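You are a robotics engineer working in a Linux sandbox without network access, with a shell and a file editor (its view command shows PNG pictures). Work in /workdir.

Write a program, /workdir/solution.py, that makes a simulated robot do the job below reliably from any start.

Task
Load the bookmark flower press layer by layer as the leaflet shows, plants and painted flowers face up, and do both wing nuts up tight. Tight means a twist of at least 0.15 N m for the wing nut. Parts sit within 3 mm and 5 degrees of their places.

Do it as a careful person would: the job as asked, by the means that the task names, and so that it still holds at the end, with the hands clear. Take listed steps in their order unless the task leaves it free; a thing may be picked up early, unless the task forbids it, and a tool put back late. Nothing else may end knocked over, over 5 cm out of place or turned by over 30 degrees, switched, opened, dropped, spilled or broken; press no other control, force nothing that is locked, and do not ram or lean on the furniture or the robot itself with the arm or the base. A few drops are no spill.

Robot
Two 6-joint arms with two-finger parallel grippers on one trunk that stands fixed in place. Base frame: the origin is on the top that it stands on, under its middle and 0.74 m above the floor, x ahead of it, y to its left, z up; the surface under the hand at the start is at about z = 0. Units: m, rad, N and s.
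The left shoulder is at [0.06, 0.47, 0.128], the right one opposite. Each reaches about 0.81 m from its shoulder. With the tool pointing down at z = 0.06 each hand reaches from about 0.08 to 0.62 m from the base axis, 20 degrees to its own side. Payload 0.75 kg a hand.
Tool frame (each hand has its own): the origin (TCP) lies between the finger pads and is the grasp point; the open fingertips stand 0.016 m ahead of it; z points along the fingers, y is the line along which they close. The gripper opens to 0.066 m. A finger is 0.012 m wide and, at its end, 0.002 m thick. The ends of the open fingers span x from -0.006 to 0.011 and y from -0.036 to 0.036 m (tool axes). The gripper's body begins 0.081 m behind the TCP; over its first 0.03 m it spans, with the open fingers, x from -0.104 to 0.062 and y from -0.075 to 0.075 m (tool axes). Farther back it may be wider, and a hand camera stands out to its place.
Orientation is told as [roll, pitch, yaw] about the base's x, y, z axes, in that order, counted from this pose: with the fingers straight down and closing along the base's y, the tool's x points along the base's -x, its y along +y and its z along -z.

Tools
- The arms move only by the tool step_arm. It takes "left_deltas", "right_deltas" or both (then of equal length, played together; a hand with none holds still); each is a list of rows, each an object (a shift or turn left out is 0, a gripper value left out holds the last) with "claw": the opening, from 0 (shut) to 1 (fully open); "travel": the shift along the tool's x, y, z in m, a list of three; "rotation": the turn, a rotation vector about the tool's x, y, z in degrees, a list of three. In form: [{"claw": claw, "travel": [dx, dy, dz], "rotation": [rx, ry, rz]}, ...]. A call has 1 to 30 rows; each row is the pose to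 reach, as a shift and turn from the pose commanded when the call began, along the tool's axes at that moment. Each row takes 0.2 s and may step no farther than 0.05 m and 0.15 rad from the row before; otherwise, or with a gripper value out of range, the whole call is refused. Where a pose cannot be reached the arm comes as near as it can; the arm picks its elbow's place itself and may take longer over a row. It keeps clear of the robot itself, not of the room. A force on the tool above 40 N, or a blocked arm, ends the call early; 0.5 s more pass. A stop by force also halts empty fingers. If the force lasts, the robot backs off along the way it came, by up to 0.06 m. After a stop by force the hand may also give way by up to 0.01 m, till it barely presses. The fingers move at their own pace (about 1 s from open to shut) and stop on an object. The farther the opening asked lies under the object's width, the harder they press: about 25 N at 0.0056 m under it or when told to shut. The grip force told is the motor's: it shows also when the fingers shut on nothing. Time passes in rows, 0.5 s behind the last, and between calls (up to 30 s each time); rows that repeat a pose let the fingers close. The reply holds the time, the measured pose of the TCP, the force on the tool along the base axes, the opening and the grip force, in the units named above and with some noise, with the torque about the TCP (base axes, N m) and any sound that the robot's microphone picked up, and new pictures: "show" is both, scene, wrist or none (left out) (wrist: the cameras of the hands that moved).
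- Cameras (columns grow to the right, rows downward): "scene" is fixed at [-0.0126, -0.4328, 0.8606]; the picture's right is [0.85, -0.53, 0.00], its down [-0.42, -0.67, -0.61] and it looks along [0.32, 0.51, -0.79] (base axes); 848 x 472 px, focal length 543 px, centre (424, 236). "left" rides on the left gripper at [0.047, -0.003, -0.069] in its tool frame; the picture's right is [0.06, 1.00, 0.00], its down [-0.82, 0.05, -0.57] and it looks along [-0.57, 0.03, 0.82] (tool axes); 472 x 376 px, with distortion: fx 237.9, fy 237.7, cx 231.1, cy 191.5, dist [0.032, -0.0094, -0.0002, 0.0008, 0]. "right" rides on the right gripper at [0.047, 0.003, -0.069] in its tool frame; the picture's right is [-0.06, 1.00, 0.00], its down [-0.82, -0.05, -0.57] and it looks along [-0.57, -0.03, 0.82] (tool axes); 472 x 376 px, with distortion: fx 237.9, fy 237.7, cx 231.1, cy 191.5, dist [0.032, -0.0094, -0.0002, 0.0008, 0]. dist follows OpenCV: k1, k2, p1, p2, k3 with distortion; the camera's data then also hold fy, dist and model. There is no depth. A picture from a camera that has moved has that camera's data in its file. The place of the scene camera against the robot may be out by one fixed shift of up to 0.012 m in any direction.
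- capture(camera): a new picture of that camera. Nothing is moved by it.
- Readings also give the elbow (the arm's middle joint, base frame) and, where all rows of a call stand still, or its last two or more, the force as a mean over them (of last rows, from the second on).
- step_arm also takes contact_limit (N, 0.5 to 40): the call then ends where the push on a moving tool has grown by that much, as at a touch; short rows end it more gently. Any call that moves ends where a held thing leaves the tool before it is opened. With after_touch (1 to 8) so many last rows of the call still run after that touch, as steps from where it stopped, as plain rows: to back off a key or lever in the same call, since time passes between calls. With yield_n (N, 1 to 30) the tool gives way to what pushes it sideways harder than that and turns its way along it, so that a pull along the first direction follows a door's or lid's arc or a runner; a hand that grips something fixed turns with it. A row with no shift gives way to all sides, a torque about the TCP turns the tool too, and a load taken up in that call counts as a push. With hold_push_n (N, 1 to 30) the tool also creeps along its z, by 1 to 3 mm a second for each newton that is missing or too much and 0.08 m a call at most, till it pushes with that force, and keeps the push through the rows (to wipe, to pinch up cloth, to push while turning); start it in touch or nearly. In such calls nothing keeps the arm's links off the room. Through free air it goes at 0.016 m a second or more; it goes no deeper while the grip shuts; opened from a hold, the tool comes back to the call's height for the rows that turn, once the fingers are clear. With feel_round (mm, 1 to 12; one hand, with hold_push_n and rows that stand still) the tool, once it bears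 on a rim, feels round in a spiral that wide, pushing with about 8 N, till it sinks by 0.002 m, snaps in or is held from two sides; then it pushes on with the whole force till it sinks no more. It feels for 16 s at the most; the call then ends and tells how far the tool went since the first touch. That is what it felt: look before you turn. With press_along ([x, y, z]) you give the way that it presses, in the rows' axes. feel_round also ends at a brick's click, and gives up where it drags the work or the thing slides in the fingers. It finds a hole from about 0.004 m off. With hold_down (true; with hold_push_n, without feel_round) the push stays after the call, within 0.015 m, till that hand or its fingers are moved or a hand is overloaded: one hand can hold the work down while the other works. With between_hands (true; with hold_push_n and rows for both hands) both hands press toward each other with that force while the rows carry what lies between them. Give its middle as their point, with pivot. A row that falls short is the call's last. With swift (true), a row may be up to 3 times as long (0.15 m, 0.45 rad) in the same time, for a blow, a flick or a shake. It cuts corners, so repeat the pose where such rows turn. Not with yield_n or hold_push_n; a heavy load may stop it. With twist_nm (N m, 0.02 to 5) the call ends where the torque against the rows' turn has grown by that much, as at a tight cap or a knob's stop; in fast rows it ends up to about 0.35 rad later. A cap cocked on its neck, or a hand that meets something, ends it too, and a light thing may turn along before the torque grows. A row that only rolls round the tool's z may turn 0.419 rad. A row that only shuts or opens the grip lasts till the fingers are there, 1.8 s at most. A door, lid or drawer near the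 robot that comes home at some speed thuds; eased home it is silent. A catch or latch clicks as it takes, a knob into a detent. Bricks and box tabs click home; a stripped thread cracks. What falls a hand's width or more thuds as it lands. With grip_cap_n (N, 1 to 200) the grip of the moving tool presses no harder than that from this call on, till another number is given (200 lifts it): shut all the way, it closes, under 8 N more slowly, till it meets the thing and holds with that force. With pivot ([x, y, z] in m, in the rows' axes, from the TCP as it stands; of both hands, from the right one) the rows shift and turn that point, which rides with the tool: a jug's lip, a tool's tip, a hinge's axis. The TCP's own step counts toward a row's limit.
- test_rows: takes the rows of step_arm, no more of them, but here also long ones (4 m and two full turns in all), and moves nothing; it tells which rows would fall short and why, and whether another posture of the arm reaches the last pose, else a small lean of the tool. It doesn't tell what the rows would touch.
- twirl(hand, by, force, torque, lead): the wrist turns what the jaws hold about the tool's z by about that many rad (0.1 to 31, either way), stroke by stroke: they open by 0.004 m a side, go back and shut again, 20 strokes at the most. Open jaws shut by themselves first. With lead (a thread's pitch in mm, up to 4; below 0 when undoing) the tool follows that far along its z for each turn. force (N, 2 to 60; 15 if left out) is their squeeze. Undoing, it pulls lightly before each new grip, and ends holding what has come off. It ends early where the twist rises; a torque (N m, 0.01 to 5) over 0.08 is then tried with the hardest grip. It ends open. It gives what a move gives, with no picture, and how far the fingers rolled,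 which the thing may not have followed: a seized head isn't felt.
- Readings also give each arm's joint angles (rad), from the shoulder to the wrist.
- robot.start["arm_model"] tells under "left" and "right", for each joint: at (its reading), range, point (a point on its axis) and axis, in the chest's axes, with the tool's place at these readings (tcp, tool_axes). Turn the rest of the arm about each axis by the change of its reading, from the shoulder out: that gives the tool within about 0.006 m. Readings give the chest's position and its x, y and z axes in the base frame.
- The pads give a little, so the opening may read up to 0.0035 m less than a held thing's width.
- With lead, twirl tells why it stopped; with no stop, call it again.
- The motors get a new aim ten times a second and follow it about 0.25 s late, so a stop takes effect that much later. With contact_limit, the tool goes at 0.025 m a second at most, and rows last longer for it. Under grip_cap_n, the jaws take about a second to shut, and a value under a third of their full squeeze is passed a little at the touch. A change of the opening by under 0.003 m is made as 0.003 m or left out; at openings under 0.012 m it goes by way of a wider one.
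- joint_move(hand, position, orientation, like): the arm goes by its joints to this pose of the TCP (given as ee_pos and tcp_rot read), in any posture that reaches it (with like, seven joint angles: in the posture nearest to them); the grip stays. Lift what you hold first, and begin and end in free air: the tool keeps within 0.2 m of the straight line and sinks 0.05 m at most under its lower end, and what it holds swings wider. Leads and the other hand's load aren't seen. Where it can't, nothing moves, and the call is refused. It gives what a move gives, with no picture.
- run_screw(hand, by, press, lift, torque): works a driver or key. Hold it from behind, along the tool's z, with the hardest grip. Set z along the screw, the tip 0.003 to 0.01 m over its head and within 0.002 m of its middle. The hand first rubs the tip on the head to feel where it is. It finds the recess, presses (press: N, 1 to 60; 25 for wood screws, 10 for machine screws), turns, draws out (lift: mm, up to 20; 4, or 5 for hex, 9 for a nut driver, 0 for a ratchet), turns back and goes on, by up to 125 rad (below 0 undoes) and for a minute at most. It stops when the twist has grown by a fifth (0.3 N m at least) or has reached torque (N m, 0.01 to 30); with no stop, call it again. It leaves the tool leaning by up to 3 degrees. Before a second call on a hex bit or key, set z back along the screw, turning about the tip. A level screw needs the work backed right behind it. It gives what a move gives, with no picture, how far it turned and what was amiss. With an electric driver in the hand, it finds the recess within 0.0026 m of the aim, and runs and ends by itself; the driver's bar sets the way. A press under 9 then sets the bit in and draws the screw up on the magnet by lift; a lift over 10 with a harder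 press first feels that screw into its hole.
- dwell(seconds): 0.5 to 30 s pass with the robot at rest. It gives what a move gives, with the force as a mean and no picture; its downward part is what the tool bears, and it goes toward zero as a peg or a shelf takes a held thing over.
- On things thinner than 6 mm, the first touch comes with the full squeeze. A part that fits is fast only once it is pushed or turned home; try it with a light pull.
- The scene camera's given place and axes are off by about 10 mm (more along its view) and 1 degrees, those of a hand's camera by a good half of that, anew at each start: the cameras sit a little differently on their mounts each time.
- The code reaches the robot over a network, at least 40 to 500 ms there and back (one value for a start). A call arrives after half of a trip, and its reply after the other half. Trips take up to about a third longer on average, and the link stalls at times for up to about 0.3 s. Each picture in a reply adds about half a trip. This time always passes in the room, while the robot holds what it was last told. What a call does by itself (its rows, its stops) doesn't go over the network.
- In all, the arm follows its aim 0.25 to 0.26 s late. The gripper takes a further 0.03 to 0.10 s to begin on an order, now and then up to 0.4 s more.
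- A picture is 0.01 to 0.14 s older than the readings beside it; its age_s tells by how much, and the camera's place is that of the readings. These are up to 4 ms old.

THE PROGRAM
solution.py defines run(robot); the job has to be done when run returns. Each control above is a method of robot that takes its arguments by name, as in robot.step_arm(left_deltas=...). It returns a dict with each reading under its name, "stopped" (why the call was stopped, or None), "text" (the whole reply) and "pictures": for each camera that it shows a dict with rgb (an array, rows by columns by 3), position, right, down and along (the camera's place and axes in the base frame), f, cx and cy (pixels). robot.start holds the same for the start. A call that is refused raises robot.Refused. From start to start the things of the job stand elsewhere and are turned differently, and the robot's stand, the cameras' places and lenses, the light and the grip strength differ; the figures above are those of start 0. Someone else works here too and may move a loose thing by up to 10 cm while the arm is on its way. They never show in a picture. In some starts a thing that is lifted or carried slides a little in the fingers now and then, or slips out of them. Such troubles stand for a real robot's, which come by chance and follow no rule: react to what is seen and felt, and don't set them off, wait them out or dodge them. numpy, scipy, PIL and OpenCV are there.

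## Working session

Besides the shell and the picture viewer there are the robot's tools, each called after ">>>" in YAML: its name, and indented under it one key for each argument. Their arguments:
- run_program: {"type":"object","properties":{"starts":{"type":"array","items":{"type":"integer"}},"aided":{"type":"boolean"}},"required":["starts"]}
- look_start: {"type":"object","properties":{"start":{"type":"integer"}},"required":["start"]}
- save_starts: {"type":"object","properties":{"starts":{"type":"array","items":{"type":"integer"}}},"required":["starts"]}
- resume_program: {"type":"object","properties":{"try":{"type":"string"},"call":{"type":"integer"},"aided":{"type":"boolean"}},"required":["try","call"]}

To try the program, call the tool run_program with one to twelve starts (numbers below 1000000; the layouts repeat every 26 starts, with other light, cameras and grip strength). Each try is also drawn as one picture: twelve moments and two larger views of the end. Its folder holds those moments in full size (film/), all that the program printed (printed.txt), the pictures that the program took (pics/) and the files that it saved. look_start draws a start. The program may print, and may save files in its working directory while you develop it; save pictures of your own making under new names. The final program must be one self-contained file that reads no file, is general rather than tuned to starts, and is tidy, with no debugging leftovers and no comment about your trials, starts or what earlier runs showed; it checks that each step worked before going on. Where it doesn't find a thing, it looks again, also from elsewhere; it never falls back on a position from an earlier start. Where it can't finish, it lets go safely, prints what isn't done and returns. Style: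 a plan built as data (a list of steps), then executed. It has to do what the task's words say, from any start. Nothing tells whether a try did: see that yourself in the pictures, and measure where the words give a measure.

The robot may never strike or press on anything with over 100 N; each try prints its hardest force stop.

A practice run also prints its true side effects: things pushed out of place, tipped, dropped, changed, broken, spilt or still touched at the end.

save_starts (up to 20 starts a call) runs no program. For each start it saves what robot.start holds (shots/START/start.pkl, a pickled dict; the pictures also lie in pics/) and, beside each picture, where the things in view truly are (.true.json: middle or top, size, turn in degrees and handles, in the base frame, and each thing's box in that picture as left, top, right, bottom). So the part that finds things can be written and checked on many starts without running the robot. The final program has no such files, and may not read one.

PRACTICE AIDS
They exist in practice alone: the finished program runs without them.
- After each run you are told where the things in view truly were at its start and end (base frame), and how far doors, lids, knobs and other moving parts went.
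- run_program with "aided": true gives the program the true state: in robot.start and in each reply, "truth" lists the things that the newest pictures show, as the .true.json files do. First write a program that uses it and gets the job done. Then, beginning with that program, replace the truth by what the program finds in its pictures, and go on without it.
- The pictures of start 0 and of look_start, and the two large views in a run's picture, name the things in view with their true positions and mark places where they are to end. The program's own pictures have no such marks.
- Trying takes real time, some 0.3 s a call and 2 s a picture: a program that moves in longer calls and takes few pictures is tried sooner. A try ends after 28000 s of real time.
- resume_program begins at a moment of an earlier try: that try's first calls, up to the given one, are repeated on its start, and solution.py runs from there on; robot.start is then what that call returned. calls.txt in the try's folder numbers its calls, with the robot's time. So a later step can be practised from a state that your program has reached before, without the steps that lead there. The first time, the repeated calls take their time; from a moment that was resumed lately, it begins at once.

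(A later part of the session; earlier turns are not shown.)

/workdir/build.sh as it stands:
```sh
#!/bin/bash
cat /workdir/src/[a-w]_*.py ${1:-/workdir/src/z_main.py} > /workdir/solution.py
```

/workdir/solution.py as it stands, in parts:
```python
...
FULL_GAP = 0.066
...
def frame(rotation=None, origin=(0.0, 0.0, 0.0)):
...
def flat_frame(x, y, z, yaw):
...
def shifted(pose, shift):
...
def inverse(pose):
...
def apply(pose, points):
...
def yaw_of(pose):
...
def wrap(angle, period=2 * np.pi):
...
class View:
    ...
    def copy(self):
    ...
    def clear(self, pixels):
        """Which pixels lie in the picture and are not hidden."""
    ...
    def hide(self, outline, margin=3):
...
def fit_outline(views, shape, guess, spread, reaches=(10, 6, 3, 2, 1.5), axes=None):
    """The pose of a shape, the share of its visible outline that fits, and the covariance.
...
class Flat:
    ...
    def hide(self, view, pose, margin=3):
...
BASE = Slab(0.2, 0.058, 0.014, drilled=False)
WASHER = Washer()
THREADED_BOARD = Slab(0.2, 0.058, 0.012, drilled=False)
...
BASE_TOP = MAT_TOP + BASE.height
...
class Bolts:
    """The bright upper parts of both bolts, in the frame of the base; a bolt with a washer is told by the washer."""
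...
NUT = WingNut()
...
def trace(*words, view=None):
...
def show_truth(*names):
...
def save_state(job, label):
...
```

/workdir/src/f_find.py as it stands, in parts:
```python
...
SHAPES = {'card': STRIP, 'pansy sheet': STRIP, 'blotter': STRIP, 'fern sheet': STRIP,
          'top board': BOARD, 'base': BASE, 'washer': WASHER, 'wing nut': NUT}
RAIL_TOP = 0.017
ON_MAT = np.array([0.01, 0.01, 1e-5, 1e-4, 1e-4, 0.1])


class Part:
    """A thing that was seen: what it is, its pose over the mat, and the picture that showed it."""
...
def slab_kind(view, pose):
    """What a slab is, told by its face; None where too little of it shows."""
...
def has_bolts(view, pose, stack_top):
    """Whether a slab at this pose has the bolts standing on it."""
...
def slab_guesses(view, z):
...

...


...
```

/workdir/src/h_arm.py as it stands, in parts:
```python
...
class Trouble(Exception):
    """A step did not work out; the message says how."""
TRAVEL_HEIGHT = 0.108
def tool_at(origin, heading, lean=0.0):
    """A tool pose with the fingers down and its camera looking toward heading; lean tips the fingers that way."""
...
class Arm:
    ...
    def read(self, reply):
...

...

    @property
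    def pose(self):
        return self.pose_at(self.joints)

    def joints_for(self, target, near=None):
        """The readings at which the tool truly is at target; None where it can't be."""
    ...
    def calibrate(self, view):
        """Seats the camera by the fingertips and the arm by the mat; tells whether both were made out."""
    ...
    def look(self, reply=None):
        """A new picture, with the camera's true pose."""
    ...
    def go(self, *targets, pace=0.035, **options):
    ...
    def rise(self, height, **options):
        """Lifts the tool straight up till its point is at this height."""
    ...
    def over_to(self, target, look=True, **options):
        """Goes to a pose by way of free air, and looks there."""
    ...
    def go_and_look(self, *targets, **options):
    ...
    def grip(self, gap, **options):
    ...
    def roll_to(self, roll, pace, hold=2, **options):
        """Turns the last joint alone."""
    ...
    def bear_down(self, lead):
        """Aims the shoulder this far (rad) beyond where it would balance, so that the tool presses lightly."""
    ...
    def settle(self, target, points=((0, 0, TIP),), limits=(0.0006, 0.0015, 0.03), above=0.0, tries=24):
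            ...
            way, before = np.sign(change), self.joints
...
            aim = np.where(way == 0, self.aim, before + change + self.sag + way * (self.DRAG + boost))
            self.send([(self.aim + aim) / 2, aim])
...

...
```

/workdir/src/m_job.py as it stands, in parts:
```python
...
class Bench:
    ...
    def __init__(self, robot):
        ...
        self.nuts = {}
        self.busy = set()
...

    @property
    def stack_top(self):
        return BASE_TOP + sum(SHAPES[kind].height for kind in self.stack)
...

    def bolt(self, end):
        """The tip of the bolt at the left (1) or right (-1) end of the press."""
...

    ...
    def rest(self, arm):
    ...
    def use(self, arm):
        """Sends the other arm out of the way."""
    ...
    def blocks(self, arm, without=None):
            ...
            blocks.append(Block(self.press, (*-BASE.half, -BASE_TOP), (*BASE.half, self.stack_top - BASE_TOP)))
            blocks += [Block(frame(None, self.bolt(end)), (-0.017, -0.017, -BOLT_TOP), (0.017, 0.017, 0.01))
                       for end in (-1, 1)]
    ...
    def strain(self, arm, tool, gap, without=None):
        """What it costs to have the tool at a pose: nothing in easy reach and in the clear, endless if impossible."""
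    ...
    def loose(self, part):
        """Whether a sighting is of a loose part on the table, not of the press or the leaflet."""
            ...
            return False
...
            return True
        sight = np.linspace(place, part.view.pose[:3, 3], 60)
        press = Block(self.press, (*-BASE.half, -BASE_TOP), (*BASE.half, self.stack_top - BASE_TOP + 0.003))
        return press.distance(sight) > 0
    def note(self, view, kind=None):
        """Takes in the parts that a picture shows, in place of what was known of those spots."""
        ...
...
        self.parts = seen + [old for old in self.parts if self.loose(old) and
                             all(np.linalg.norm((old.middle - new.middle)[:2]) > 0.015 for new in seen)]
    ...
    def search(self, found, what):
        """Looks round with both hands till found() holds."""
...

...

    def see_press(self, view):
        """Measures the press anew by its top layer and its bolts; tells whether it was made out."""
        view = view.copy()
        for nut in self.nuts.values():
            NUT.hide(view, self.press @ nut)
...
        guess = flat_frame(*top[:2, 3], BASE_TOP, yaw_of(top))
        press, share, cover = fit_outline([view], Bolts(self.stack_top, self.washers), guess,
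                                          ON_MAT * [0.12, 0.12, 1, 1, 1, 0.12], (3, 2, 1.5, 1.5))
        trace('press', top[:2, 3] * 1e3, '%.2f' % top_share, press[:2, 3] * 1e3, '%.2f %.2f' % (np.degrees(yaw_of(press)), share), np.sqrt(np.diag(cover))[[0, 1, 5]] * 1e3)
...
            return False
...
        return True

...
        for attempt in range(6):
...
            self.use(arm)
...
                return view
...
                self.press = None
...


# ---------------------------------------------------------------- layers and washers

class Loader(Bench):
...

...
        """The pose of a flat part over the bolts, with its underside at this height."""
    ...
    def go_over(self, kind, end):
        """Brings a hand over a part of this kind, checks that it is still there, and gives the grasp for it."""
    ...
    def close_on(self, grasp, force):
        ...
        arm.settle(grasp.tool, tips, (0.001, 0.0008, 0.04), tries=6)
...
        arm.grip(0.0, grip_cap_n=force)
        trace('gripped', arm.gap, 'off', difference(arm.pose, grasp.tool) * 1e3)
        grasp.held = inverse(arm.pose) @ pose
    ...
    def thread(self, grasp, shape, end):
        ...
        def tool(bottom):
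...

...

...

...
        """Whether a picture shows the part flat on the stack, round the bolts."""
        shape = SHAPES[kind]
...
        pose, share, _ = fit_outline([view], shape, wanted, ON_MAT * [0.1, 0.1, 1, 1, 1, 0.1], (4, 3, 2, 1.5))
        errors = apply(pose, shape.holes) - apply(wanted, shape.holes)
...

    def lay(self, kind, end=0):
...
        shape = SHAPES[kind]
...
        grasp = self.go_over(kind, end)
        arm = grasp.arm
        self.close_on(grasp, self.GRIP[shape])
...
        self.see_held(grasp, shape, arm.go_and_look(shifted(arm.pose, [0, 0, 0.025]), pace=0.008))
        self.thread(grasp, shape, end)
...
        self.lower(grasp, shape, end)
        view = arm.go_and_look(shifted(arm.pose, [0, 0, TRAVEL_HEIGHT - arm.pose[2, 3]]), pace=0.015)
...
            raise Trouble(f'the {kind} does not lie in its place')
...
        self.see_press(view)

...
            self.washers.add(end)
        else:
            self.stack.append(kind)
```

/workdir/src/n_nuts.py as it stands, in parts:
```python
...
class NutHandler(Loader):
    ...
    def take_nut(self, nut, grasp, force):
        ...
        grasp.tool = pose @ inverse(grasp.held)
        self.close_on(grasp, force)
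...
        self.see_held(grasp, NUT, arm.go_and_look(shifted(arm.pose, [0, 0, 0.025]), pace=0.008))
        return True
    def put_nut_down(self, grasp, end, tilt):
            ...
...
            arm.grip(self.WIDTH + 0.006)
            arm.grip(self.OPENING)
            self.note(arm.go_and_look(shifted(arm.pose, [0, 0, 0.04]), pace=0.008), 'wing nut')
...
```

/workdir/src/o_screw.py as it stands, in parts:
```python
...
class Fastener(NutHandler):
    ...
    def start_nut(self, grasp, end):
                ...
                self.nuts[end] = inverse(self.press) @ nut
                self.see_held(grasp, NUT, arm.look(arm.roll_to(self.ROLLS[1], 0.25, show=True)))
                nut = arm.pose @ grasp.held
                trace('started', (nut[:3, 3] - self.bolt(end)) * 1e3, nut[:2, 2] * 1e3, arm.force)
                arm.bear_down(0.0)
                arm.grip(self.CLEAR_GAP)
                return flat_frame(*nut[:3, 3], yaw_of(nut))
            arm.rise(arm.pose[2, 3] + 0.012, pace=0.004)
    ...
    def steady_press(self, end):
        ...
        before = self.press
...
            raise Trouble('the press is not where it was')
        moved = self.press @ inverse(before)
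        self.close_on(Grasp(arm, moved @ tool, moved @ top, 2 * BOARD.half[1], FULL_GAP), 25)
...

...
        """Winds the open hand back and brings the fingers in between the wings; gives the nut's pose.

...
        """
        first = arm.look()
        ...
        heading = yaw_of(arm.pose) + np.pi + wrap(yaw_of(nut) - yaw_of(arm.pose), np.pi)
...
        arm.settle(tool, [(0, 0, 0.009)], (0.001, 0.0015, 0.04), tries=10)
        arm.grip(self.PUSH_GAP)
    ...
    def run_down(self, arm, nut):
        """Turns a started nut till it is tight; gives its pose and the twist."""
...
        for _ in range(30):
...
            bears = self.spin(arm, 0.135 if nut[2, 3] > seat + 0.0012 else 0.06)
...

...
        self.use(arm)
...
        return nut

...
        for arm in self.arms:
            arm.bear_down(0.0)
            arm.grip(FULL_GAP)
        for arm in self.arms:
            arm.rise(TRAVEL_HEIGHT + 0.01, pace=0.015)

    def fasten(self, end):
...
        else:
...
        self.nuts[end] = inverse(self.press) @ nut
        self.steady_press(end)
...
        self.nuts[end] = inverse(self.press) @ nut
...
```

```bash
cd /workdir && grep -v ' look ' runs/018_start3/trace.txt | sed -n '/started/,$p' | grep -v 'settle' | cut -c1-150 | tail -135; cat runs/018_start3/printed.txt
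```

```text
c458 t1024 started [-0.1  0.5 -2.6] [-2.6 -5. ] [0.8 0.  4.6]
c461 t0 on bolt [-9.9 86.4 65.4] 71 off 0 0.99 0.99
c462 t1033 press [-11.    3.4] 0.94 [-11.3   3.7] 88.76 0.81 [ 1.   1.1 10.4]
c471 t1046 gripped 0.0575 off [-1.  -0.5 -0.8 25.5  5.1 -7.2]
c473 t0 on bolt [-10.1  86.   65.3] 71 off -0 0.97 0.97
c474 t1052 on bolt [-10.1  86.   65.4] 71 off 0 0.93 0.93
c479 t1069 stroke roll 2.592 lag [  3.8 -13.9   8.7   2.8  -4.    0.6] twist 0.01 gap 16.6 [  7.6 -10.3   1.8]
c481 t1072    TRUTH wing nut [0.365, 0.072, 0.073] -163.0 0 
c481 t1072    TRUTH wing nut [0.361, -0.094, 0.068] -109.0 0 
c481 t1072    TRUTH press base [0.363, -0.011, 0.038] -92.0 0 
c482 t0 on bolt [-9.6 86.3 65. ] 17 off -7 0.91 0.90
c483 t1076 on bolt [-9.8 86.3 64.6] 16 off -0 0.91 0.92
c486 t1087 stroke roll 2.590 lag [  3.6 -20.    9.7  -0.8  -7.3  -4.3] twist 0.02 gap 17.7 [ 6.3 -9.7  0.3]
c488 t1090    TRUTH wing nut [0.366, 0.072, 0.073] 21.0 0 
c488 t1090    TRUTH wing nut [0.361, -0.094, 0.068] -109.0 0 
c488 t1090    TRUTH press base [0.364, -0.011, 0.038] -92.0 0 
c489 t0 on bolt [-9.2 86.3 64.2] 21 off -3 0.93 0.93
c490 t1095 on bolt [-9.3 86.3 64.1] 21 off -0 0.94 0.94
c499 t1116 stroke roll 2.591 lag [  2.2 -20.3   3.4   1.1  -3.9  -9.4] twist 0.03 gap 17.7 [ 5.4 -8.5 -0.5]
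c501 t1120    TRUTH wing nut [0.367, 0.071, 0.072] -156.0 0 
c501 t1120    TRUTH wing nut [0.362, -0.095, 0.068] -109.0 0 
c501 t1120    TRUTH press base [0.365, -0.012, 0.038] -92.0 0 
c502 t0 on bolt [-7.9 86.1 63.7] 24 off 1 0.93 0.93
c503 t1124 on bolt [-8.  86.1 63.6] 24 off -0 0.93 0.93
c507 t1140 stroke roll 2.582 lag [  2.6 -14.7   8.4   3.6  -4.7 -10.7] twist 0.06 gap 17.7 [  7.4 -10.5   2.8]
c509 t1143    TRUTH wing nut [0.368, 0.071, 0.072] 16.0 0 
c509 t1143    TRUTH wing nut [0.362, -0.095, 0.068] -109.0 0 
c509 t1143    TRUTH press base [0.365, -0.012, 0.038] -92.0 0 
c510 t0 on bolt [-6.8 85.7 63.4] -165 off -9 0.32 0.87
c511 t1147 on bolt [-7.1 85.7 63. ] -165 off 0 0.89 0.89
c517 t1166 stroke roll 2.590 lag [  3.6 -19.5   6.8   1.7  -2.8  -5.9] twist 0.01 gap 17.0 [ 1.5 -2.3 -3.3]
c519 t1169    TRUTH wing nut [0.368, 0.071, 0.071] -156.0 0 
c519 t1169    TRUTH wing nut [0.362, -0.095, 0.068] -109.0 0 
c519 t1169    TRUTH press base [0.365, -0.012, 0.038] -92.0 0 
c520 t0 on bolt [-6.8 85.7 62.8] 24 off 0 0.92 0.93
c521 t1174 on bolt [-6.9 85.7 62.6] 24 off 0 0.91 0.91
c527 t1189 stroke roll 2.591 lag [  3.2 -15.8   1.6   0.2   2.6  -5.7] twist 0.02 gap 17.7 [  8.9 -13.8  -1.3]
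c529 t1192    TRUTH wing nut [0.369, 0.071, 0.071] 17.0 0 
c529 t1192    TRUTH wing nut [0.362, -0.095, 0.068] -109.0 0 
c529 t1192    TRUTH press base [0.366, -0.012, 0.038] -92.0 0 
c530 t0 on bolt [-6.4 85.6 62.4] 17 off -6 0.89 0.87
c531 t1197 on bolt [-6.7 85.7 61.9] 17 off -0 0.88 0.88
c534 t1209 stroke roll 2.587 lag [  0.8 -21.    6.6   1.7  -8.5  -8.9] twist 0.06 gap 17.7 [  7.1 -10.    0.4]
c536 t1212    TRUTH wing nut [0.37, 0.07, 0.07] -159.0 0 
c536 t1212    TRUTH wing nut [0.363, -0.095, 0.068] -110.0 0 
c536 t1212    TRUTH press base [0.367, -0.012, 0.038] -92.0 0 
c537 t0 on bolt [-5.3 85.2 61.5] -159 off -3 0.88 0.91
c538 t1217 on bolt [-5.3 85.2 61.4] -159 off 0 0.89 0.90
c542 t1232 stroke roll 2.585 lag [ -0.8 -16.2   4.2   0.9  -2.1  -8.1] twist 0.09 gap 17.7 [  8.7 -11.    0.9]
c544 t1236    TRUTH wing nut [0.37, 0.07, 0.07] 23.0 0 
c544 t1236    TRUTH wing nut [0.363, -0.096, 0.068] -110.0 0 
c544 t1236    TRUTH press base [0.367, -0.013, 0.038] -92.0 0 
c545 t0 on bolt [-5.4 85.1 60.8] 22 off -2 0.76 0.75
c546 t1240 on bolt [-5.1 85.1 61.1] 23 off 1 0.84 0.87
c551 t1263 stroke roll 2.579 lag [  1.4 -13.4   4.6   5.1  -4.3 -13.5] twist 0.04 gap 17.9 [  9.7 -12.6   4.1]
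c553 t1266    TRUTH wing nut [0.371, 0.07, 0.069] -162.0 0 
c553 t1266    TRUTH wing nut [0.364, -0.096, 0.068] -110.0 0 
c553 t1266    TRUTH press base [0.367, -0.013, 0.038] -93.0 0 
c554 t0 on bolt [-4.3 84.7 60.4] 18 off -6 0.77 0.77
c555 t1270 on bolt [-4.1 84.8 60.4] 18 off 0 0.84 0.84
c560 t1294 stroke roll 2.580 lag [ -0.6 -13.    2.4   1.2  -6.2 -14.2] twist 0.10 gap 17.5 [ 4.7 -8.4  1.2]
c562 t1298    TRUTH wing nut [0.374, 0.069, 0.069] 26.0 0 
c562 t1298    TRUTH wing nut [0.364, -0.097, 0.068] -110.0 0 
c562 t1298    TRUTH press base [0.369, -0.014, 0.038] -93.0 0 
c563 t0 on bolt [-2.  84.1 59.9] 25 off 1 0.35 0.90
c564 t1302 on bolt [-2.  84.1 59.8] 26 off 0 0.90 0.91
c569 t1325 stroke roll 2.579 lag [ -1.6 -11.2   3.    0.5  -6.7 -15.3] twist 0.14 gap 19.1 [ 5.5 -9.7  3.3]
c571 t1328    TRUTH wing nut [0.377, 0.069, 0.068] -151.0 0 
c571 t1328    TRUTH wing nut [0.366, -0.097, 0.068] -111.0 0 
c571 t1328    TRUTH press base [0.371, -0.014, 0.038] -94.0 0 
c572 t0 on bolt [ 1.1 83.4 59.7] 28 off 4 0.21 0.87
c573 t1333 on bolt [ 0.7 83.4 59.2] 29 off 0 0.86 0.86
c581 t1355 NOTE step_arm stopped in row 12 (left hand): the torque grew by the amount asked; the commanded pose is now the measured one ['stopped in r
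c581 t1355 spin the left arm stopped: stopped in row 12 (left hand): the torque grew by the amount asked; the commanded pose is now the measured one
c581 t1355 stroke roll 0.944 lag [0. 0. 0. 0. 0. 0.] twist 0.18 gap 19.8 [ 3.6 -4.5  1.9]
c582 t1357 wrench roll 0.946 lag [ -0.2   0.9  -1.7   1.1   2.5 -27.5] twist 0.36 gap 19.6 [ 3.2 -4.1  1.3]
c583 t1358 wrench roll 0.954 lag [  0.5   0.5  -0.8   0.3   1.6 -49.6] twist 0.53 gap 19.8 [ 4.3 -6.3  2.4]
c584 t1360 wrench roll 0.956 lag [  0.6   1.2  -2.2   0.8   3.1 -49.7] twist 0.52 gap 19.8 [ 3.7 -5.1  1.7]
c586 t1364    TRUTH wing nut [0.376, 0.069, 0.068] 123.0 0 
c586 t1364    TRUTH wing nut [0.365, -0.097, 0.068] -111.0 0 
c586 t1364    TRUTH press base [0.37, -0.014, 0.038] -94.0 0 
c587 t0 on bolt [ 0.5 83.6 59.3] 123 off 6 0.95 0.95
c594 t0 press [-4.   2.4] 0.90 [-4.   2.4] 86.85 0.00 [ 1.2  1.2 12. ]
c594 t0 STATE two saved at call 594
c596 t0 on bolt [ -9.5 -82.   59.7] -111 off -1 0.33 0.74
c598 t1384 press [-4.1  0.1] 0.99 [-4.1  0.1] 86.95 0.00 [ 1.2  1.2 12. ]
c608 t1399 NOTE step_arm stopped in row 1 (left hand): the force on the tool passed its limit at 43 N (the readings are from after the stop); the comm
the left wing nut is tight with 0.52 N m
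Traceback (most recent call last):
  File "solution.py", line 2145, in run
    job.steady_press(-1)
    ~~~~~~~~~~~~~~~~^^^^
  File "solution.py", line 1973, in steady_press
    self.close_on(Grasp(arm, moved @ tool, moved @ top, 2 * BOARD.half[1], FULL_GAP), 25)
    ~~~~~~~~~~~~~^^^^^^^^^^^^^^^^^^^^^^^^^^^^^^^^^^^^^^^^^^^^^^^^^^^^^^^^^^^^^^^^^^^^^^^^
  File "solution.py", line 1623, in close_on
    arm.grip(0.0, grip_cap_n=force)
    ~~~~~~~~^^^^^^^^^^^^^^^^^^^^^^^
  File "solution.py", line 1270, in grip
    return self.send([self.aim] * 3, claw=gap, **options)
           ~~~~~~~~~^^^^^^^^^^^^^^^^^^^^^^^^^^^^^^^^^^^^^
  File "solution.py", line 1211, in send
    raise Trouble(f"the {self.hand} arm stopped: {reply['stopped'] or reply[short[0]]}")
<run_path>.Trouble: the left arm stopped: stopped in row 1 (left hand): the force on the tool passed its limit at 43 N (the readings are from after the stop); the commanded pose is now the measured one
```

```bash
cd /workdir && python - <<'E'
p='src/h_arm.py'; s=open(p).read()
s=s.replace("boost = np.where(way == asked, boost, 0.0)\n            aim = np.where(way == 0, self.aim, before + change + self.sag + way * (self.DRAG + boost))",
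"boost = np.where(way == asked, np.minimum(boost, 0.012), 0.0)\n            aim = np.where(way == 0, self.aim, before + change + self.sag + way * (self.DRAG + boost))")
open(p,'w').write(s)

p='src/f_find.py'; s=open(p).read()
s=s.replace('''        if kind == 'card':
            pose, share, _ = fit_outline([view], BASE, shifted(guess, [0, 0, BASE_TOP - guess[2, 3]]), ON_MAT)
            if share > 0.5 and has_bolts(view, pose, BASE_TOP):
                parts.append(Part('base', pose, view))
                continue
''','')
s=s.replace('''ON_MAT = np.array([0.01, 0.01, 1e-5, 1e-4, 1e-4, 0.1])
''','''def find_presses(view, kind, stack_top):
    """The poses at which a picture shows the press with this kind of layer on top."""
    for guess in slab_guesses(view, stack_top):
        if slab_kind(view, guess) == ('card' if kind == 'base' else kind):
            pose, share, _ = fit_outline([view], SHAPES[kind], guess, ON_MAT)
            if share > 0.5 and has_bolts(view, pose, stack_top):
                yield flat_frame(*pose[:2, 3], BASE_TOP, np.pi / 2 + wrap(yaw_of(pose) - np.pi / 2, np.pi))
''').replace("RAIL_TOP = 0.017\n","RAIL_TOP = 0.017\nON_MAT = np.array([0.01, 0.01, 1e-5, 1e-4, 1e-4, 0.1])\n")
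open(p,'w').write(s)

p='src/m_job.py'; s=open(p).read()
s=s.replace("if self.press is None or part.kind == 'base':","if self.press is None:")
a=s.index("        for part in seen:\n            if part.kind == 'base'"); b=s.index("        self.parts = seen + [old")
s=s[:a]+"""        if self.press is None:
            self.press = next(find_presses(view, self.top_layer, self.stack_top), None)
        seen = [part for part in seen if self.loose(part)]
"""+s[b:]
s=s.replace('''    def bolt(self, end):''','''    @property
    def top_layer(self):
        return self.stack[-1] if self.stack else 'base'

    def bolt(self, end):''')
s=s.replace("""        self.busy = set()
""","""        self.busy = set()
        self.carried = None
""")
s=s.replace('''    def survey(self):
        self.calibrate()
        self.search(lambda: self.press is not None, 'press base')
''','''    def find_press(self):
        self.search(lambda: self.press is not None, 'press')
''')
a=s.index("    def see_press(self, view):"); b=s.index("# ---------------------------------------------------------------- layers and washers")
s=s[:a]+'''    def see_press(self, view):
        """Measures the press anew by its top layer and its bolts; tells whether it was made out."""
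        view = view.copy()
        for nut in self.nuts.values():
            NUT.hide(view, self.press @ nut)
        shape = THREADED_BOARD if self.washers else SHAPES[self.top_layer]
        known = shifted(self.press, [0, 0, self.stack_top - BASE_TOP])
        top, top_share, _ = fit_outline([view], shape, known, ON_MAT * [0.5, 0.5, 1, 1, 1, 0.4], (8, 4, 2))
        if top_share < 0.6:
            wider = fit_outline([view], shape, known, ON_MAT, (24, 16, 8, 4, 2))
            top, top_share = max((top, top_share), wider[:2], key=lambda fit: fit[1])
        guess = flat_frame(*top[:2, 3], BASE_TOP, yaw_of(top))
        press, share, cover = fit_outline([view], Bolts(self.stack_top, self.washers), guess,
                                          ON_MAT * [0.12, 0.12, 1, 1, 1, 0.12], (3, 2, 1.5, 1.5))
        trace('press', top[:2, 3] * 1e3, '%.2f' % top_share, press[:2, 3] * 1e3, '%.2f %.2f' % (np.degrees(yaw_of(press)), share), np.sqrt(np.diag(cover))[[0, 1, 5]] * 1e3)
        if top_share < 0.4 or (share < 0.4 and not self.nuts):
            return False
        self.press = press if share >= 0.4 else guess
        return True

    def look_at_press(self, end=0):
        """A picture of the press from nearby, in which it is made out; searches where it has gone."""
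        for attempt in range(6):
            self.find_press()
            sides = [end] if end else [-1, 1]
            looks = [(arm, tool_at(self.press[:3, 3] * [1, 1, 0] + [0, 0.045 * side, 0.14 + 0.01 * attempt],
                                   -side * heading, -0.15))
                     for side in sides for arm in self.arms for heading in ((1.57, 0.8), (0.8, 0.0))[attempt % 2]]
            arm, tool = min(looks, key=lambda look: self.strain(*look, FULL_GAP) + 0.1 * (look[0] not in self.busy))
            self.use(arm)
            view = arm.over_to(tool, claw=FULL_GAP)
            if self.see_press(view):
                return view
            if attempt % 2:
                self.press = None
                self.note(view)
        raise Trouble('the press is not to be made out')


'''+s[b:]
s=s.replace('''        arm.grip(0.0, grip_cap_n=force)
''','''        if (apply(arm.pose, tips) - apply(grasp.tool, tips))[:, 2].mean() > 0.0025:
            raise Trouble('the fingers do not get down round the part')
        arm.grip(0.0, grip_cap_n=force)
''')
s=s.replace('''    def seat(self, arm, shape, end, bottom, held):''','''    def seat(self, arm, shape, end, bottom):''').replace(", z, grasp.held) @",", z) @").replace(", bottom, grasp.held) @",", bottom) @").replace("BOLT_TOP, grasp.held)","BOLT_TOP)").replace("self.stack_top, None)","self.stack_top)")
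a=s.index("    def lies_in_place(")
s=s[:a]+'''    def put_back(self, grasp):
        """Lays a held part down where it was taken from."""
        grasp.arm.over_to(shifted(grasp.tool, [0, 0, 0.02]), look=False)
        grasp.arm.go(shifted(grasp.tool, [0, 0, 0.001]), pace=0.004)

    def lies_in_place(self, view, kind, end):
        """Whether a picture shows the part flat on the stack, round the bolts."""
        shape = SHAPES[kind]
        wanted = self.seat(self.arms[0], shape, end, self.stack_top)
        pose, share, _ = fit_outline([view], shape, wanted, ON_MAT * [0.1, 0.1, 1, 1, 1, 0.1], (4, 3, 2, 1.5))
        errors = apply(pose, shape.holes) - apply(wanted, shape.holes)
        trace('in place?', errors.ravel() * 1e3, '%.2f' % share, shape is WASHER or slab_kind(view, pose))
        return share > 0.45 and np.abs(errors).max() < 0.0035 and (shape is WASHER or slab_kind(view, pose) == kind)

    def lay(self, kind, end=0):
        """Puts a layer over both bolts, or a washer over the bolt at this end."""
        shape = SHAPES[kind]
        self.find_press()
        grasp = self.go_over(kind, end)
        arm = grasp.arm
        self.close_on(grasp, self.GRIP[shape])
        self.carried = grasp
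        self.see_held(grasp, shape, arm.go_and_look(shifted(arm.pose, [0, 0, 0.025]), pace=0.008))
        self.thread(grasp, shape, end)
        self.carried = None
        self.lower(grasp, shape, end)
        view = arm.go_and_look(shifted(arm.pose, [0, 0, TRAVEL_HEIGHT - arm.pose[2, 3]]), pace=0.015)
        if not self.lies_in_place(view, kind, end):
            raise Trouble(f'the {kind} does not lie in its place')
        self.count_in(kind, end)
        self.see_press(view)

    def count_in(self, kind, end):
        if kind == 'washer':
            self.washers.add(end)
        else:
            self.stack.append(kind)
'''
open(p,'w').write(s)

p='src/n_nuts.py'; s=open(p).read()
s=s.replace('''        self.close_on(grasp, force)
''','''        self.close_on(grasp, force)
        self.carried = grasp
''').replace('''            arm.grip(self.WIDTH + 0.006)
''','''            self.carried = None
            arm.grip(self.WIDTH + 0.006)
''')
open(p,'w').write(s)

p='src/o_screw.py'; s=open(p).read()
s=s.replace('''                arm.bear_down(0.0)
                arm.grip(self.CLEAR_GAP)
                return''','''                self.carried = None
                arm.bear_down(0.0)
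                arm.grip(self.CLEAR_GAP)
                return''').replace('''                self.see_held(grasp, NUT, arm.look(arm.roll_to(self.ROLLS[1], 0.25, show=True)))
''','''                self.carried = None
                self.nuts[end] = inverse(self.press) @ nut
                self.see_held(grasp, NUT, arm.look(arm.roll_to(self.ROLLS[1], 0.25, show=True)))
''').replace('''                self.carried = None
                arm.bear_down(0.0)''','''                arm.bear_down(0.0)''')
s=s.replace('''    def straddle(self, arm, nut):
        """Winds the open hand back and brings the fingers in between the wings; gives the nut's pose."""''','''    def straddle(self, arm, nut, home):
        """Winds the open hand back and brings the fingers in between the wings; gives the nut's pose.

        The hand stands a little toward home, so that the strokes do not walk the press away.
        """''')
s=s.replace('''        tool = tool_at(nut[:3, 3] + [0, 0, self.TOOL_OVER_NUT], heading) @ frame(None, (-self.FINGER_MIDDLE, 0, 0))
''','''        pull = 0.7 * (home - nut[:2, 3])
        pull *= min(1.0, 0.0017 / max(np.linalg.norm(pull), 1e-9))
        tool = tool_at(nut[:3, 3] + [*pull, self.TOOL_OVER_NUT], heading) @ frame(None, (-self.FINGER_MIDDLE, 0, 0))
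''')
s=s.replace('''        seat = self.stack_top + WASHER.height
''','''        seat, home = self.stack_top + WASHER.height, nut[:2, 3]
''').replace("nut = self.straddle(arm, nut)","nut = self.straddle(arm, nut, home)")
s=s.replace('''        self.see_press(arm.over_to(shifted(tool, [0, 0, 0.035]), claw=FULL_GAP))
''','''        if not self.see_press(arm.over_to(shifted(tool, [0, 0, 0.035]), claw=FULL_GAP)):
            raise Trouble('the press is not where it was')
''')
a=s.index("    def let_go_of_press")
s=s[:a]+'''    def return_to_nut(self, end):
        """Brings the open hand down round a nut that is on its bolt already; gives the nut's pose."""
        arm, over = self.own_arm(end), self.over_bolt(self.own_arm(end), end, 0.0)
        self.use(arm)
        views = [arm.over_to(shifted(over, [0, 0, 0.025]), claw=self.CLEAR_GAP)]
        views.append(arm.look(arm.roll_to(self.ROLLS[1], 0.39, hold=3, show=True)))
        nut = self.see_nut_on_bolt(views, self.press @ self.nuts.pop(end))
        arm.go(frame(arm.pose[:3, :3], nut[:3, 3] + [0, 0, self.TOOL_OVER_NUT]), pace=0.006)
        return nut

    def let_go(self):
        """Opens both hands where they are and lifts them clear."""
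        for arm in self.arms:
            arm.bear_down(0.0)
            arm.grip(FULL_GAP)
        for arm in self.arms:
            arm.rise(TRAVEL_HEIGHT + 0.01, pace=0.015)

    def fasten(self, end):
        """Does the wing nut at this end up tight, fetching it first if it is not on its bolt yet."""
        arm = self.own_arm(end)
        self.find_press()
        if end in self.nuts:
            nut = self.return_to_nut(end)
        else:
            nut = self.start_nut(self.fetch_nut(end), end)
            nut = self.see_nut_on_bolt([arm.look()], nut)
        self.nuts[end] = inverse(self.press) @ nut
        self.steady_press(end)
        nut, twist = self.run_down(arm, nut)
        self.let_go()
        self.see_press(arm.look())
        self.nuts[end] = inverse(self.press) @ nut
        print(f'the {arm.hand} wing nut is tight with {twist:.2f} N m')
'''
open(p,'w').write(s)
E
cat > src/z_main.py <<'E'


# ---------------------------------------------------------------- the job

RIGHT, LEFT = -1, 1

PLAN = [
    ('lay', 'card', 0),
    ('lay', 'pansy sheet', 0),
    ('lay', 'blotter', 0),
    ('lay', 'card', 0),
    ('lay', 'fern sheet', 0),
    ('lay', 'blotter', 0),
    ('lay', 'top board', 0),
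    ('lay', 'washer', RIGHT),
    ('lay', 'washer', LEFT),
    ('fasten', 'wing nut', RIGHT),
    ('fasten', 'wing nut', LEFT),
    ('fasten', 'wing nut', RIGHT),
]


class Job(Fastener):
    """Carries the steps out, and takes a step up again after a mishap."""

    TRIES = 5

    def free_hands(self):
        """Puts down what is still held, then opens the hands and lifts them."""
        grasp, self.carried = self.carried, None
        if grasp is not None and grasp.arm.gap > grasp.width - 0.005:
            self.put_back(grasp)
        self.let_go()

    def carry_out(self, action, kind, end):
        for attempt in range(self.TRIES):
            try:
                if attempt:
                    self.free_hands()
                    self.parts = []
                    self.look_at_press(end)
                return self.lay(kind, end) if action == 'lay' else self.fasten(end)
            except Trouble as trouble:
                trace('TROUBLE', trouble)
                show_truth('')
                print(f'{kind}: {trouble}')
        raise Trouble(f'the {kind} did not go into its place')


def run(robot):
    job = Job(robot)
    left = list(PLAN)
    try:
        job.calibrate()
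        while left:
            trace('=== STEP', left[0])
            job.carry_out(*left[0])
            show_truth('press', left[0][1])
            left.pop(0)
            save_state(job, len(PLAN) - len(left))
    except Trouble as trouble:
        print(f'Stopped, since {trouble}. Not done:', ', '.join(f'{action} {kind}' for action, kind, _ in left))
    try:
        job.free_hands()
        for arm in job.arms:
            job.rest(arm)
    except Trouble as trouble:
        print(f'The hands may not be clear: {trouble}')
E
./build.sh && python -m pyflakes solution.py 2>&1 | head; python -c "import ast;ast.parse(open('solution.py').read())"; grep -n "self.seat(" solution.py
```

```text
python3.13: No module named pyflakes
1594:            low, high = (self.seat(arm, shape, end, z) @ inverse(grasp.held) for z in (self.stack_top, 0.1))
1681:            return self.seat(arm, shape, end, bottom) @ inverse(grasp.held)
1700:            trace('entry', (mouths - apply(self.seat(arm, shape, end, BOLT_TOP), shape.mouths())).ravel() * 1e3, arm.force)
1709:        entered = self.seat(arm, shape, end, BOLT_TOP) @ inverse(grasp.held)
1726:        wanted = self.seat(self.arms[0], shape, end, self.stack_top)
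```

>>> run_program:
  starts: [0,5,9,19]
  aided: true

```text
start 0: the program ran to its end; ended at 788 s after 387 calls; force stops 0; side effects: none; picture: runs/019_start0/film.png
truly, at the start (base frame, m): corrugated card middle [0.275, 0.29, 0.019], turned -90.0 degrees; pansy sheet middle [0.37, -0.22, 0.019], turned -90.0 degrees; pink blotter middle [0.465, 0.29, 0.019], turned -90.0 degrees; corrugated card middle [0.465, -0.22, 0.019], turned -90.0 degrees; fern sheet middle [0.37, 0.29, 0.019], turned -90.0 degrees; pink blotter middle [0.275, -0.22, 0.019], turned -90.0 degrees; painted top board middle [0.47, 0.035, 0.014], turned -90.0 degrees; washer middle [0.26, 0.06, 0.018], turned -90.0 degrees; washer middle [0.26, 0.01, 0.018], turned -90.0 degrees; wing nut middle [0.28, 0.118, 0.015], turned -43.0 degrees; wing nut middle [0.139, -0.1, 0.007], turned -124.0 degrees; press base middle [0.36, 0.035, 0.038], turned -90.0 degrees; blue project board middle [0.375, 0.035, 0.009], turned -90.0 degrees; leaflet middle [0.635, 0.035, 0.133], turned -90.0 degrees; coloured pencil middle [0.631, 0.511, 0.09], turned -160.0 degrees
truly, at the end (base frame, m): corrugated card middle [0.36, 0.037, 0.025], turned -90.0 degrees; pansy sheet middle [0.359, 0.035, 0.029], turned -90.0 degrees; pink blotter middle [0.359, 0.035, 0.044], turned -90.0 degrees; corrugated card middle [0.359, 0.036, 0.037], turned -90.0 degrees; fern sheet middle [0.36, 0.035, 0.041], turned -90.0 degrees; pink blotter middle [0.359, 0.037, 0.033], turned -90.0 degrees; painted top board middle [0.36, 0.036, 0.052], turned -90.0 degrees; washer middle [0.36, -0.047, 0.059], turned -36.0 degrees; washer middle [0.361, 0.118, 0.066], turned -134.0 degrees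; wing nut middle [0.279, 0.119, 0.015], turned -43.0 degrees; wing nut middle [0.139, -0.1, 0.007], turned -124.0 degrees; pink t-shirt middle [0.311, -0.507, 0.032], its own corners (two of the hem, then the upper outer ends) [[0.209, -0.534, 0.002], [0.298, -0.549, 0.001], [0.384, -0.579, 0.003], [0.273, -0.414, 0.001]], the middle of its top edge [0.407, -0.473, 0.009], 23% lying open; coloured pencil middle [0.631, 0.511, 0.09], turned -160.0 degrees; coloured pencil middle [0.663, 0.497, 0.084], turned -70.0 degrees; press base middle [0.36, 0.035, 0.038], turned -90.0 degrees; pencil pot middle [0.655, 0.52, 0.05], turned -90.0 degrees
washer: the washer does not lie in its place
washer: no washer is to be seen
washer: no washer is to be seen
washer: no washer is to be seen
washer: no washer is to be seen
Stopped, since the washer did not go into its place. Not done: lay washer, fasten wing nut, fasten wing nut, fasten wing nut

start 5: the program ran to its end; ended at 440 s after 162 calls; force stops 0; side effects: none; picture: runs/019_start5/film.png
truly, at the start (base frame, m): corrugated card middle [0.275, 0.24, 0.019], turned -90.0 degrees; pansy sheet middle [0.37, -0.27, 0.019], turned -90.0 degrees; pink blotter middle [0.465, 0.24, 0.019], turned -90.0 degrees; corrugated card middle [0.465, -0.27, 0.019], turned -90.0 degrees; fern sheet middle [0.37, 0.24, 0.019], turned -90.0 degrees; pink blotter middle [0.275, -0.27, 0.019], turned -90.0 degrees; painted top board middle [0.461, -0.003, 0.014], turned -72.0 degrees; washer middle [0.26, 0.01, 0.018], turned -90.0 degrees; washer middle [0.26, -0.04, 0.018], turned -90.0 degrees; wing nut middle [0.222, 0.06, 0.015], turned -39.0 degrees; wing nut middle [0.238, -0.147, 0.015], turned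 -8.0 degrees; press base middle [0.36, -0.015, 0.038], turned -90.0 degrees; blue project board middle [0.375, -0.015, 0.009], turned -90.0 degrees; coloured pencil middle [0.631, 0.461, 0.09], turned -160.0 degrees; leaflet middle [0.635, -0.015, 0.133], turned -90.0 degrees; coloured pencil middle [0.663, 0.447, 0.084], turned -70.0 degrees
truly, at the end (base frame, m): corrugated card middle [0.357, -0.014, 0.025], turned -89.0 degrees; pansy sheet middle [0.356, -0.013, 0.029], turned -89.0 degrees; pink blotter middle [0.465, 0.24, 0.019], turned -90.0 degrees; corrugated card middle [0.465, -0.27, 0.019], turned -90.0 degrees; fern sheet middle [0.37, 0.24, 0.019], turned -90.0 degrees; pink blotter middle [0.275, -0.27, 0.019], turned -90.0 degrees; painted top board middle [0.461, -0.003, 0.014], turned -72.0 degrees; washer middle [0.26, 0.01, 0.018], turned -90.0 degrees; washer middle [0.26, -0.04, 0.018], turned -90.0 degrees; wing nut middle [0.224, 0.059, 0.015], turned -39.0 degrees; wing nut middle [0.239, -0.148, 0.015], turned -8.0 degrees; pink t-shirt middle [0.311, -0.557, 0.032], its own corners (two of the hem, then the upper outer ends) [[0.21, -0.584, 0.002], [0.298, -0.598, 0.001], [0.384, -0.629, 0.003], [0.273, -0.463, 0.001]], the middle of its top edge [0.407, -0.523, 0.009], 23% lying open; coloured pencil middle [0.631, 0.461, 0.09], turned -160.0 degrees; coloured pencil middle [0.663, 0.447, 0.084], turned -70.0 degrees; press base middle [0.357, -0.014, 0.038], turned -89.0 degrees; pencil pot middle [0.655, 0.47, 0.05], turned -90.0 degrees
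pansy sheet: no pansy sheet is to be seen
pansy sheet: the pansy sheet does not lie in its place
pansy sheet: the fingers did not close on the part
pansy sheet: the fingers did not close on the part
pansy sheet: the fingers did not close on the part
Stopped, since the pansy sheet did not go into its place. Not done: lay pansy sheet, lay blotter, lay card, lay fern sheet, lay blotter, lay top board, lay washer, lay washer, fasten wing nut, fasten wing nut, fasten wing nut

start 9: the program ran to its end; ended at 1097 s after 592 calls; force stops 0; side effects: none; picture: runs/019_start9/film.png
truly, at the start (base frame, m): corrugated card middle [0.275, 0.24, 0.019], turned -90.0 degrees; pansy sheet middle [0.37, -0.27, 0.019], turned -90.0 degrees; pink blotter middle [0.465, 0.24, 0.019], turned -90.0 degrees; corrugated card middle [0.465, -0.27, 0.019], turned -90.0 degrees; fern sheet middle [0.37, 0.24, 0.019], turned -90.0 degrees; pink blotter middle [0.275, -0.27, 0.019], turned -90.0 degrees; painted top board middle [0.47, -0.015, 0.014], turned -90.0 degrees; washer middle [0.26, 0.01, 0.018], turned -90.0 degrees; washer middle [0.26, -0.04, 0.018], turned -90.0 degrees; wing nut middle [0.203, 0.048, 0.009], turned 80.0 degrees; wing nut middle [0.141, -0.143, 0.007], turned 48.0 degrees; press base middle [0.36, -0.015, 0.038], turned -90.0 degrees; blue project board middle [0.375, -0.015, 0.009], turned -90.0 degrees; leaflet middle [0.635, -0.015, 0.133], turned -90.0 degrees
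truly, at the end (base frame, m): corrugated card middle [0.354, -0.013, 0.025], turned -93.0 degrees; pansy sheet middle [0.355, -0.012, 0.029], turned -93.0 degrees; pink blotter middle [0.354, -0.012, 0.033], turned -93.0 degrees; corrugated card middle [0.355, -0.013, 0.037], turned -93.0 degrees; fern sheet middle [0.354, -0.012, 0.041], turned -92.0 degrees; pink blotter middle [0.355, -0.014, 0.045], turned -93.0 degrees; painted top board middle [0.355, -0.014, 0.053], turned -93.0 degrees; washer middle [0.358, 0.07, 0.06], turned -146.0 degrees; washer middle [0.35, -0.096, 0.059], turned -50.0 degrees; wing nut middle [0.35, -0.096, 0.069], turned 97.0 degrees; wing nut middle [0.358, 0.07, 0.073], turned 139.0 degrees; pink t-shirt middle [0.311, -0.557, 0.032], its own corners (two of the hem, then the upper outer ends) [[0.21, -0.584, 0.002], [0.298, -0.598, 0.001], [0.384, -0.629, 0.003], [0.273, -0.463, 0.001]], the middle of its top edge [0.407, -0.523, 0.009], 23% lying open; coloured pencil middle [0.631, 0.461, 0.09], turned -160.0 degrees; coloured pencil middle [0.663, 0.447, 0.084], turned -70.0 degrees; coloured pencil middle [0.647, 0.491, 0.073], turned 110.0 degrees; press base middle [0.354, -0.013, 0.038], turned -93.0 degrees
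blotter: the right arm stopped: stopped in row 6 (right hand): the held thing left the tool; the commanded pose is now the measured one
wing nut: the wing nut does not stand on its bolt
wing nut: the right arm stopped: stopped in row 1 (right hand): the held thing left the tool; the commanded pose is now the measured one
the right wing nut is tight with 0.53 N m
the left wing nut is tight with 0.46 N m
the right wing nut is tight with 0.46 N m

start 19: the program ran to its end; ended at 1655 s after 755 calls; force stops 0; side effects: none; picture: runs/019_start19/film.png
truly, at the start (base frame, m): corrugated card middle [0.275, 0.34, 0.019], turned -90.0 degrees; pansy sheet middle [0.37, -0.17, 0.019], turned -90.0 degrees; pink blotter middle [0.465, 0.34, 0.019], turned -90.0 degrees; corrugated card middle [0.465, -0.17, 0.019], turned -90.0 degrees; fern sheet middle [0.37, 0.34, 0.019], turned -90.0 degrees; pink blotter middle [0.275, -0.17, 0.019], turned -90.0 degrees; painted top board middle [0.47, 0.085, 0.014], turned -90.0 degrees; washer middle [0.26, 0.11, 0.018], turned -90.0 degrees; washer middle [0.26, 0.06, 0.018], turned -90.0 degrees; wing nut middle [0.236, 0.214, 0.015], turned -54.0 degrees; wing nut middle [0.077, 0.07, 0.007], turned 103.0 degrees; pink t-shirt middle [0.311, -0.457, 0.032], its own corners (two of the hem, then the upper outer ends) [[0.209, -0.484, 0.002], [0.298, -0.499, 0.001], [0.384, -0.529, 0.003], [0.273, -0.364, 0.001]], the middle of its top edge [0.407, -0.423, 0.009], 23% lying open; coloured pencil middle [0.631, 0.561, 0.09], turned -160.0 degrees; coloured pencil middle [0.663, 0.547, 0.084], turned -70.0 degrees; coloured pencil middle [0.648, 0.59, 0.073], turned 110.0 degrees; coloured pencil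 middle [0.677, 0.578, 0.078], turned 20.0 degrees
truly, at the end (base frame, m): corrugated card middle [0.362, 0.086, 0.025], turned -93.0 degrees; pansy sheet middle [0.363, 0.086, 0.029], turned -94.0 degrees; pink blotter middle [0.363, 0.085, 0.033], turned -93.0 degrees; corrugated card middle [0.362, 0.084, 0.037], turned -93.0 degrees; fern sheet middle [0.362, 0.086, 0.041], turned -93.0 degrees; painted top board middle [0.362, 0.084, 0.053], turned -93.0 degrees; washer middle [0.367, 0.168, 0.06], turned -137.0 degrees; washer middle [0.358, 0.002, 0.059], turned -139.0 degrees; wing nut middle [0.357, 0.002, 0.069], turned 147.0 degrees; wing nut middle [0.359, 0.16, 0.068], turned -96.0 degrees; pink t-shirt middle [0.312, -0.456, 0.028], its own corners (two of the hem, then the upper outer ends) [[0.209, -0.485, 0.002], [0.298, -0.499, 0.001], [0.385, -0.528, 0.003], [0.273, -0.364, 0.001]], the middle of its top edge [0.407, -0.423, 0.009], 23% lying open; coloured pencil middle [0.631, 0.561, 0.09], turned -160.0 degrees; coloured pencil middle [0.663, 0.547, 0.084], turned -70.0 degrees; coloured pencil middle [0.648, 0.59, 0.073], turned 110.0 degrees; press base middle [0.362, 0.085, 0.038], turned -93.0 degrees; pencil pot middle [0.655, 0.57, 0.05], turned -90.0 degrees
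wing nut: the left arm stopped: stopped in row 7 (left hand): the held thing left the tool; the commanded pose is now the measured one
wing nut: the right arm stopped: stopped in row 2 (right hand): the held thing left the tool; the commanded pose is now the measured one
wing nut: the right arm stopped: stopped in row 1 (right hand): the held thing left the tool; the commanded pose is now the measured one
wing nut: the wing nut does not stand on its bolt
the right wing nut is tight with 0.68 N m
wing nut: step_arm was refused: row 1 steps farther than a row can; nothing moved
wing nut: the wing nut does not stand on its bolt
wing nut: the wing nut does not stand on its bolt
wing nut: no wing nut is to be seen
wing nut: no wing nut is to be seen
Stopped, since the wing nut did not go into its place. Not done: fasten wing nut, fasten wing nut
```

```bash
cd /workdir && for r in runs/019*; do echo "## $r"; grep -E 'STEP|TROUBLE|NOTE' $r/trace.txt | cut -c1-170; done
```

```text
## runs/019_start0
c4 t0 === STEP ('lay', 'card', 0)
c54 t88 === STEP ('lay', 'pansy sheet', 0)
c80 t132 === STEP ('lay', 'blotter', 0)
c99 t164 === STEP ('lay', 'card', 0)
c129 t208 === STEP ('lay', 'fern sheet', 0)
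c152 t248 === STEP ('lay', 'blotter', 0)
c178 t288 === STEP ('lay', 'top board', 0)
c201 t322 === STEP ('lay', 'washer', -1)
c224 t360 === STEP ('lay', 'washer', 1)
c268 t422 TROUBLE the washer does not lie in its place
c297 t512 TROUBLE no washer is to be seen
c325 t601 TROUBLE no washer is to be seen
c353 t690 TROUBLE no washer is to be seen
c381 t781 TROUBLE no washer is to be seen
## runs/019_start19
c4 t0 === STEP ('lay', 'card', 0)
c26 t59 === STEP ('lay', 'pansy sheet', 0)
c71 t130 === STEP ('lay', 'blotter', 0)
c94 t174 === STEP ('lay', 'card', 0)
c123 t224 === STEP ('lay', 'fern sheet', 0)
c156 t279 === STEP ('lay', 'blotter', 0)
c182 t324 === STEP ('lay', 'top board', 0)
c203 t362 === STEP ('lay', 'washer', -1)
c223 t397 === STEP ('lay', 'washer', 1)
c240 t428 === STEP ('fasten', 'wing nut', -1)
c255 t470 NOTE step_arm stopped in row 7 (left hand): the held thing left the tool; the commanded pose is now the measured one ['stopped in row 7 (left hand): the held th
c255 t470 TROUBLE the left arm stopped: stopped in row 7 (left hand): the held thing left the tool; the commanded pose is now the measured one
c453 t920 NOTE step_arm stopped in row 4 (right hand): the torque grew by the amount asked; the commanded pose is now the measured one ['stopped in row 4 (right hand): th
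c457 t926 NOTE step_arm stopped in row 2 (right hand): the held thing left the tool; the commanded pose is now the measured one ['stopped in row 2 (right hand): the held 
c457 t926 TROUBLE the right arm stopped: stopped in row 2 (right hand): the held thing left the tool; the commanded pose is now the measured one
c487 t991 NOTE step_arm stopped in row 17 (right hand): the torque grew by the amount asked; the commanded pose is now the measured one ['stopped in row 17 (right hand): 
c491 t997 NOTE step_arm stopped in row 1 (right hand): the held thing left the tool; the commanded pose is now the measured one ['stopped in row 1 (right hand): the held 
c491 t997 TROUBLE the right arm stopped: stopped in row 1 (right hand): the held thing left the tool; the commanded pose is now the measured one
c521 t1063 NOTE step_arm stopped in row 17 (right hand): the torque grew by the amount asked; the commanded pose is now the measured one ['stopped in row 17 (right hand):
c529 t0 TROUBLE the wing nut does not stand on its bolt
c560 t1140 NOTE step_arm stopped in row 16 (right hand): the torque grew by the amount asked; the commanded pose is now the measured one ['stopped in row 16 (right hand):
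c574 t0 === STEP ('fasten', 'wing nut', 1)
c613 t1252 TROUBLE step_arm was refused: row 1 steps farther than a row can; nothing moved
c650 t0 TROUBLE the wing nut does not stand on its bolt
c658 t1340 TROUBLE the wing nut does not stand on its bolt
c723 t1568 TROUBLE no wing nut is to be seen
c748 t1647 TROUBLE no wing nut is to be seen
## runs/019_start5
c4 t0 === STEP ('lay', 'card', 0)
c28 t65 === STEP ('lay', 'pansy sheet', 0)
c59 t199 TROUBLE no pansy sheet is to be seen
c104 t294 TROUBLE the pansy sheet does not lie in its place
c119 t333 TROUBLE the fingers did not close on the part
c138 t384 TROUBLE the fingers did not close on the part
c155 t428 TROUBLE the fingers did not close on the part
## runs/019_start9
c4 t0 === STEP ('lay', 'card', 0)
c31 t60 === STEP ('lay', 'pansy sheet', 0)
c56 t102 === STEP ('lay', 'blotter', 0)
c64 t118 NOTE step_arm stopped in row 6 (right hand): the held thing left the tool; the commanded pose is now the measured one ['stopped in row 6 (right hand): the held t
c64 t118 TROUBLE the right arm stopped: stopped in row 6 (right hand): the held thing left the tool; the commanded pose is now the measured one
c99 t185 === STEP ('lay', 'card', 0)
c128 t241 === STEP ('lay', 'fern sheet', 0)
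c157 t286 === STEP ('lay', 'blotter', 0)
c181 t326 === STEP ('lay', 'top board', 0)
c208 t362 === STEP ('lay', 'washer', -1)
c249 t417 === STEP ('lay', 'washer', 1)
c270 t450 === STEP ('fasten', 'wing nut', -1)
c354 t0 TROUBLE the wing nut does not stand on its bolt
c427 t795 NOTE step_arm stopped in row 1 (right hand): the held thing left the tool; the commanded pose is now the measured one ['stopped in row 1 (right hand): the held 
c427 t795 TROUBLE the right arm stopped: stopped in row 1 (right hand): the held thing left the tool; the commanded pose is now the measured one
c455 t856 NOTE step_arm stopped in row 26 (right hand): the torque grew by the amount asked; the commanded pose is now the measured one ['stopped in row 26 (right hand): 
c471 t0 === STEP ('fasten', 'wing nut', 1)
c542 t1020 NOTE step_arm stopped in row 20 (left hand): the torque grew by the amount asked; the commanded pose is now the measured one ['stopped in row 20 (left hand): t
c556 t0 === STEP ('fasten', 'wing nut', -1)
c572 t1070 NOTE step_arm stopped in row 16 (right hand): the torque grew by the amount asked; the commanded pose is now the measured one ['stopped in row 16 (right hand):
```

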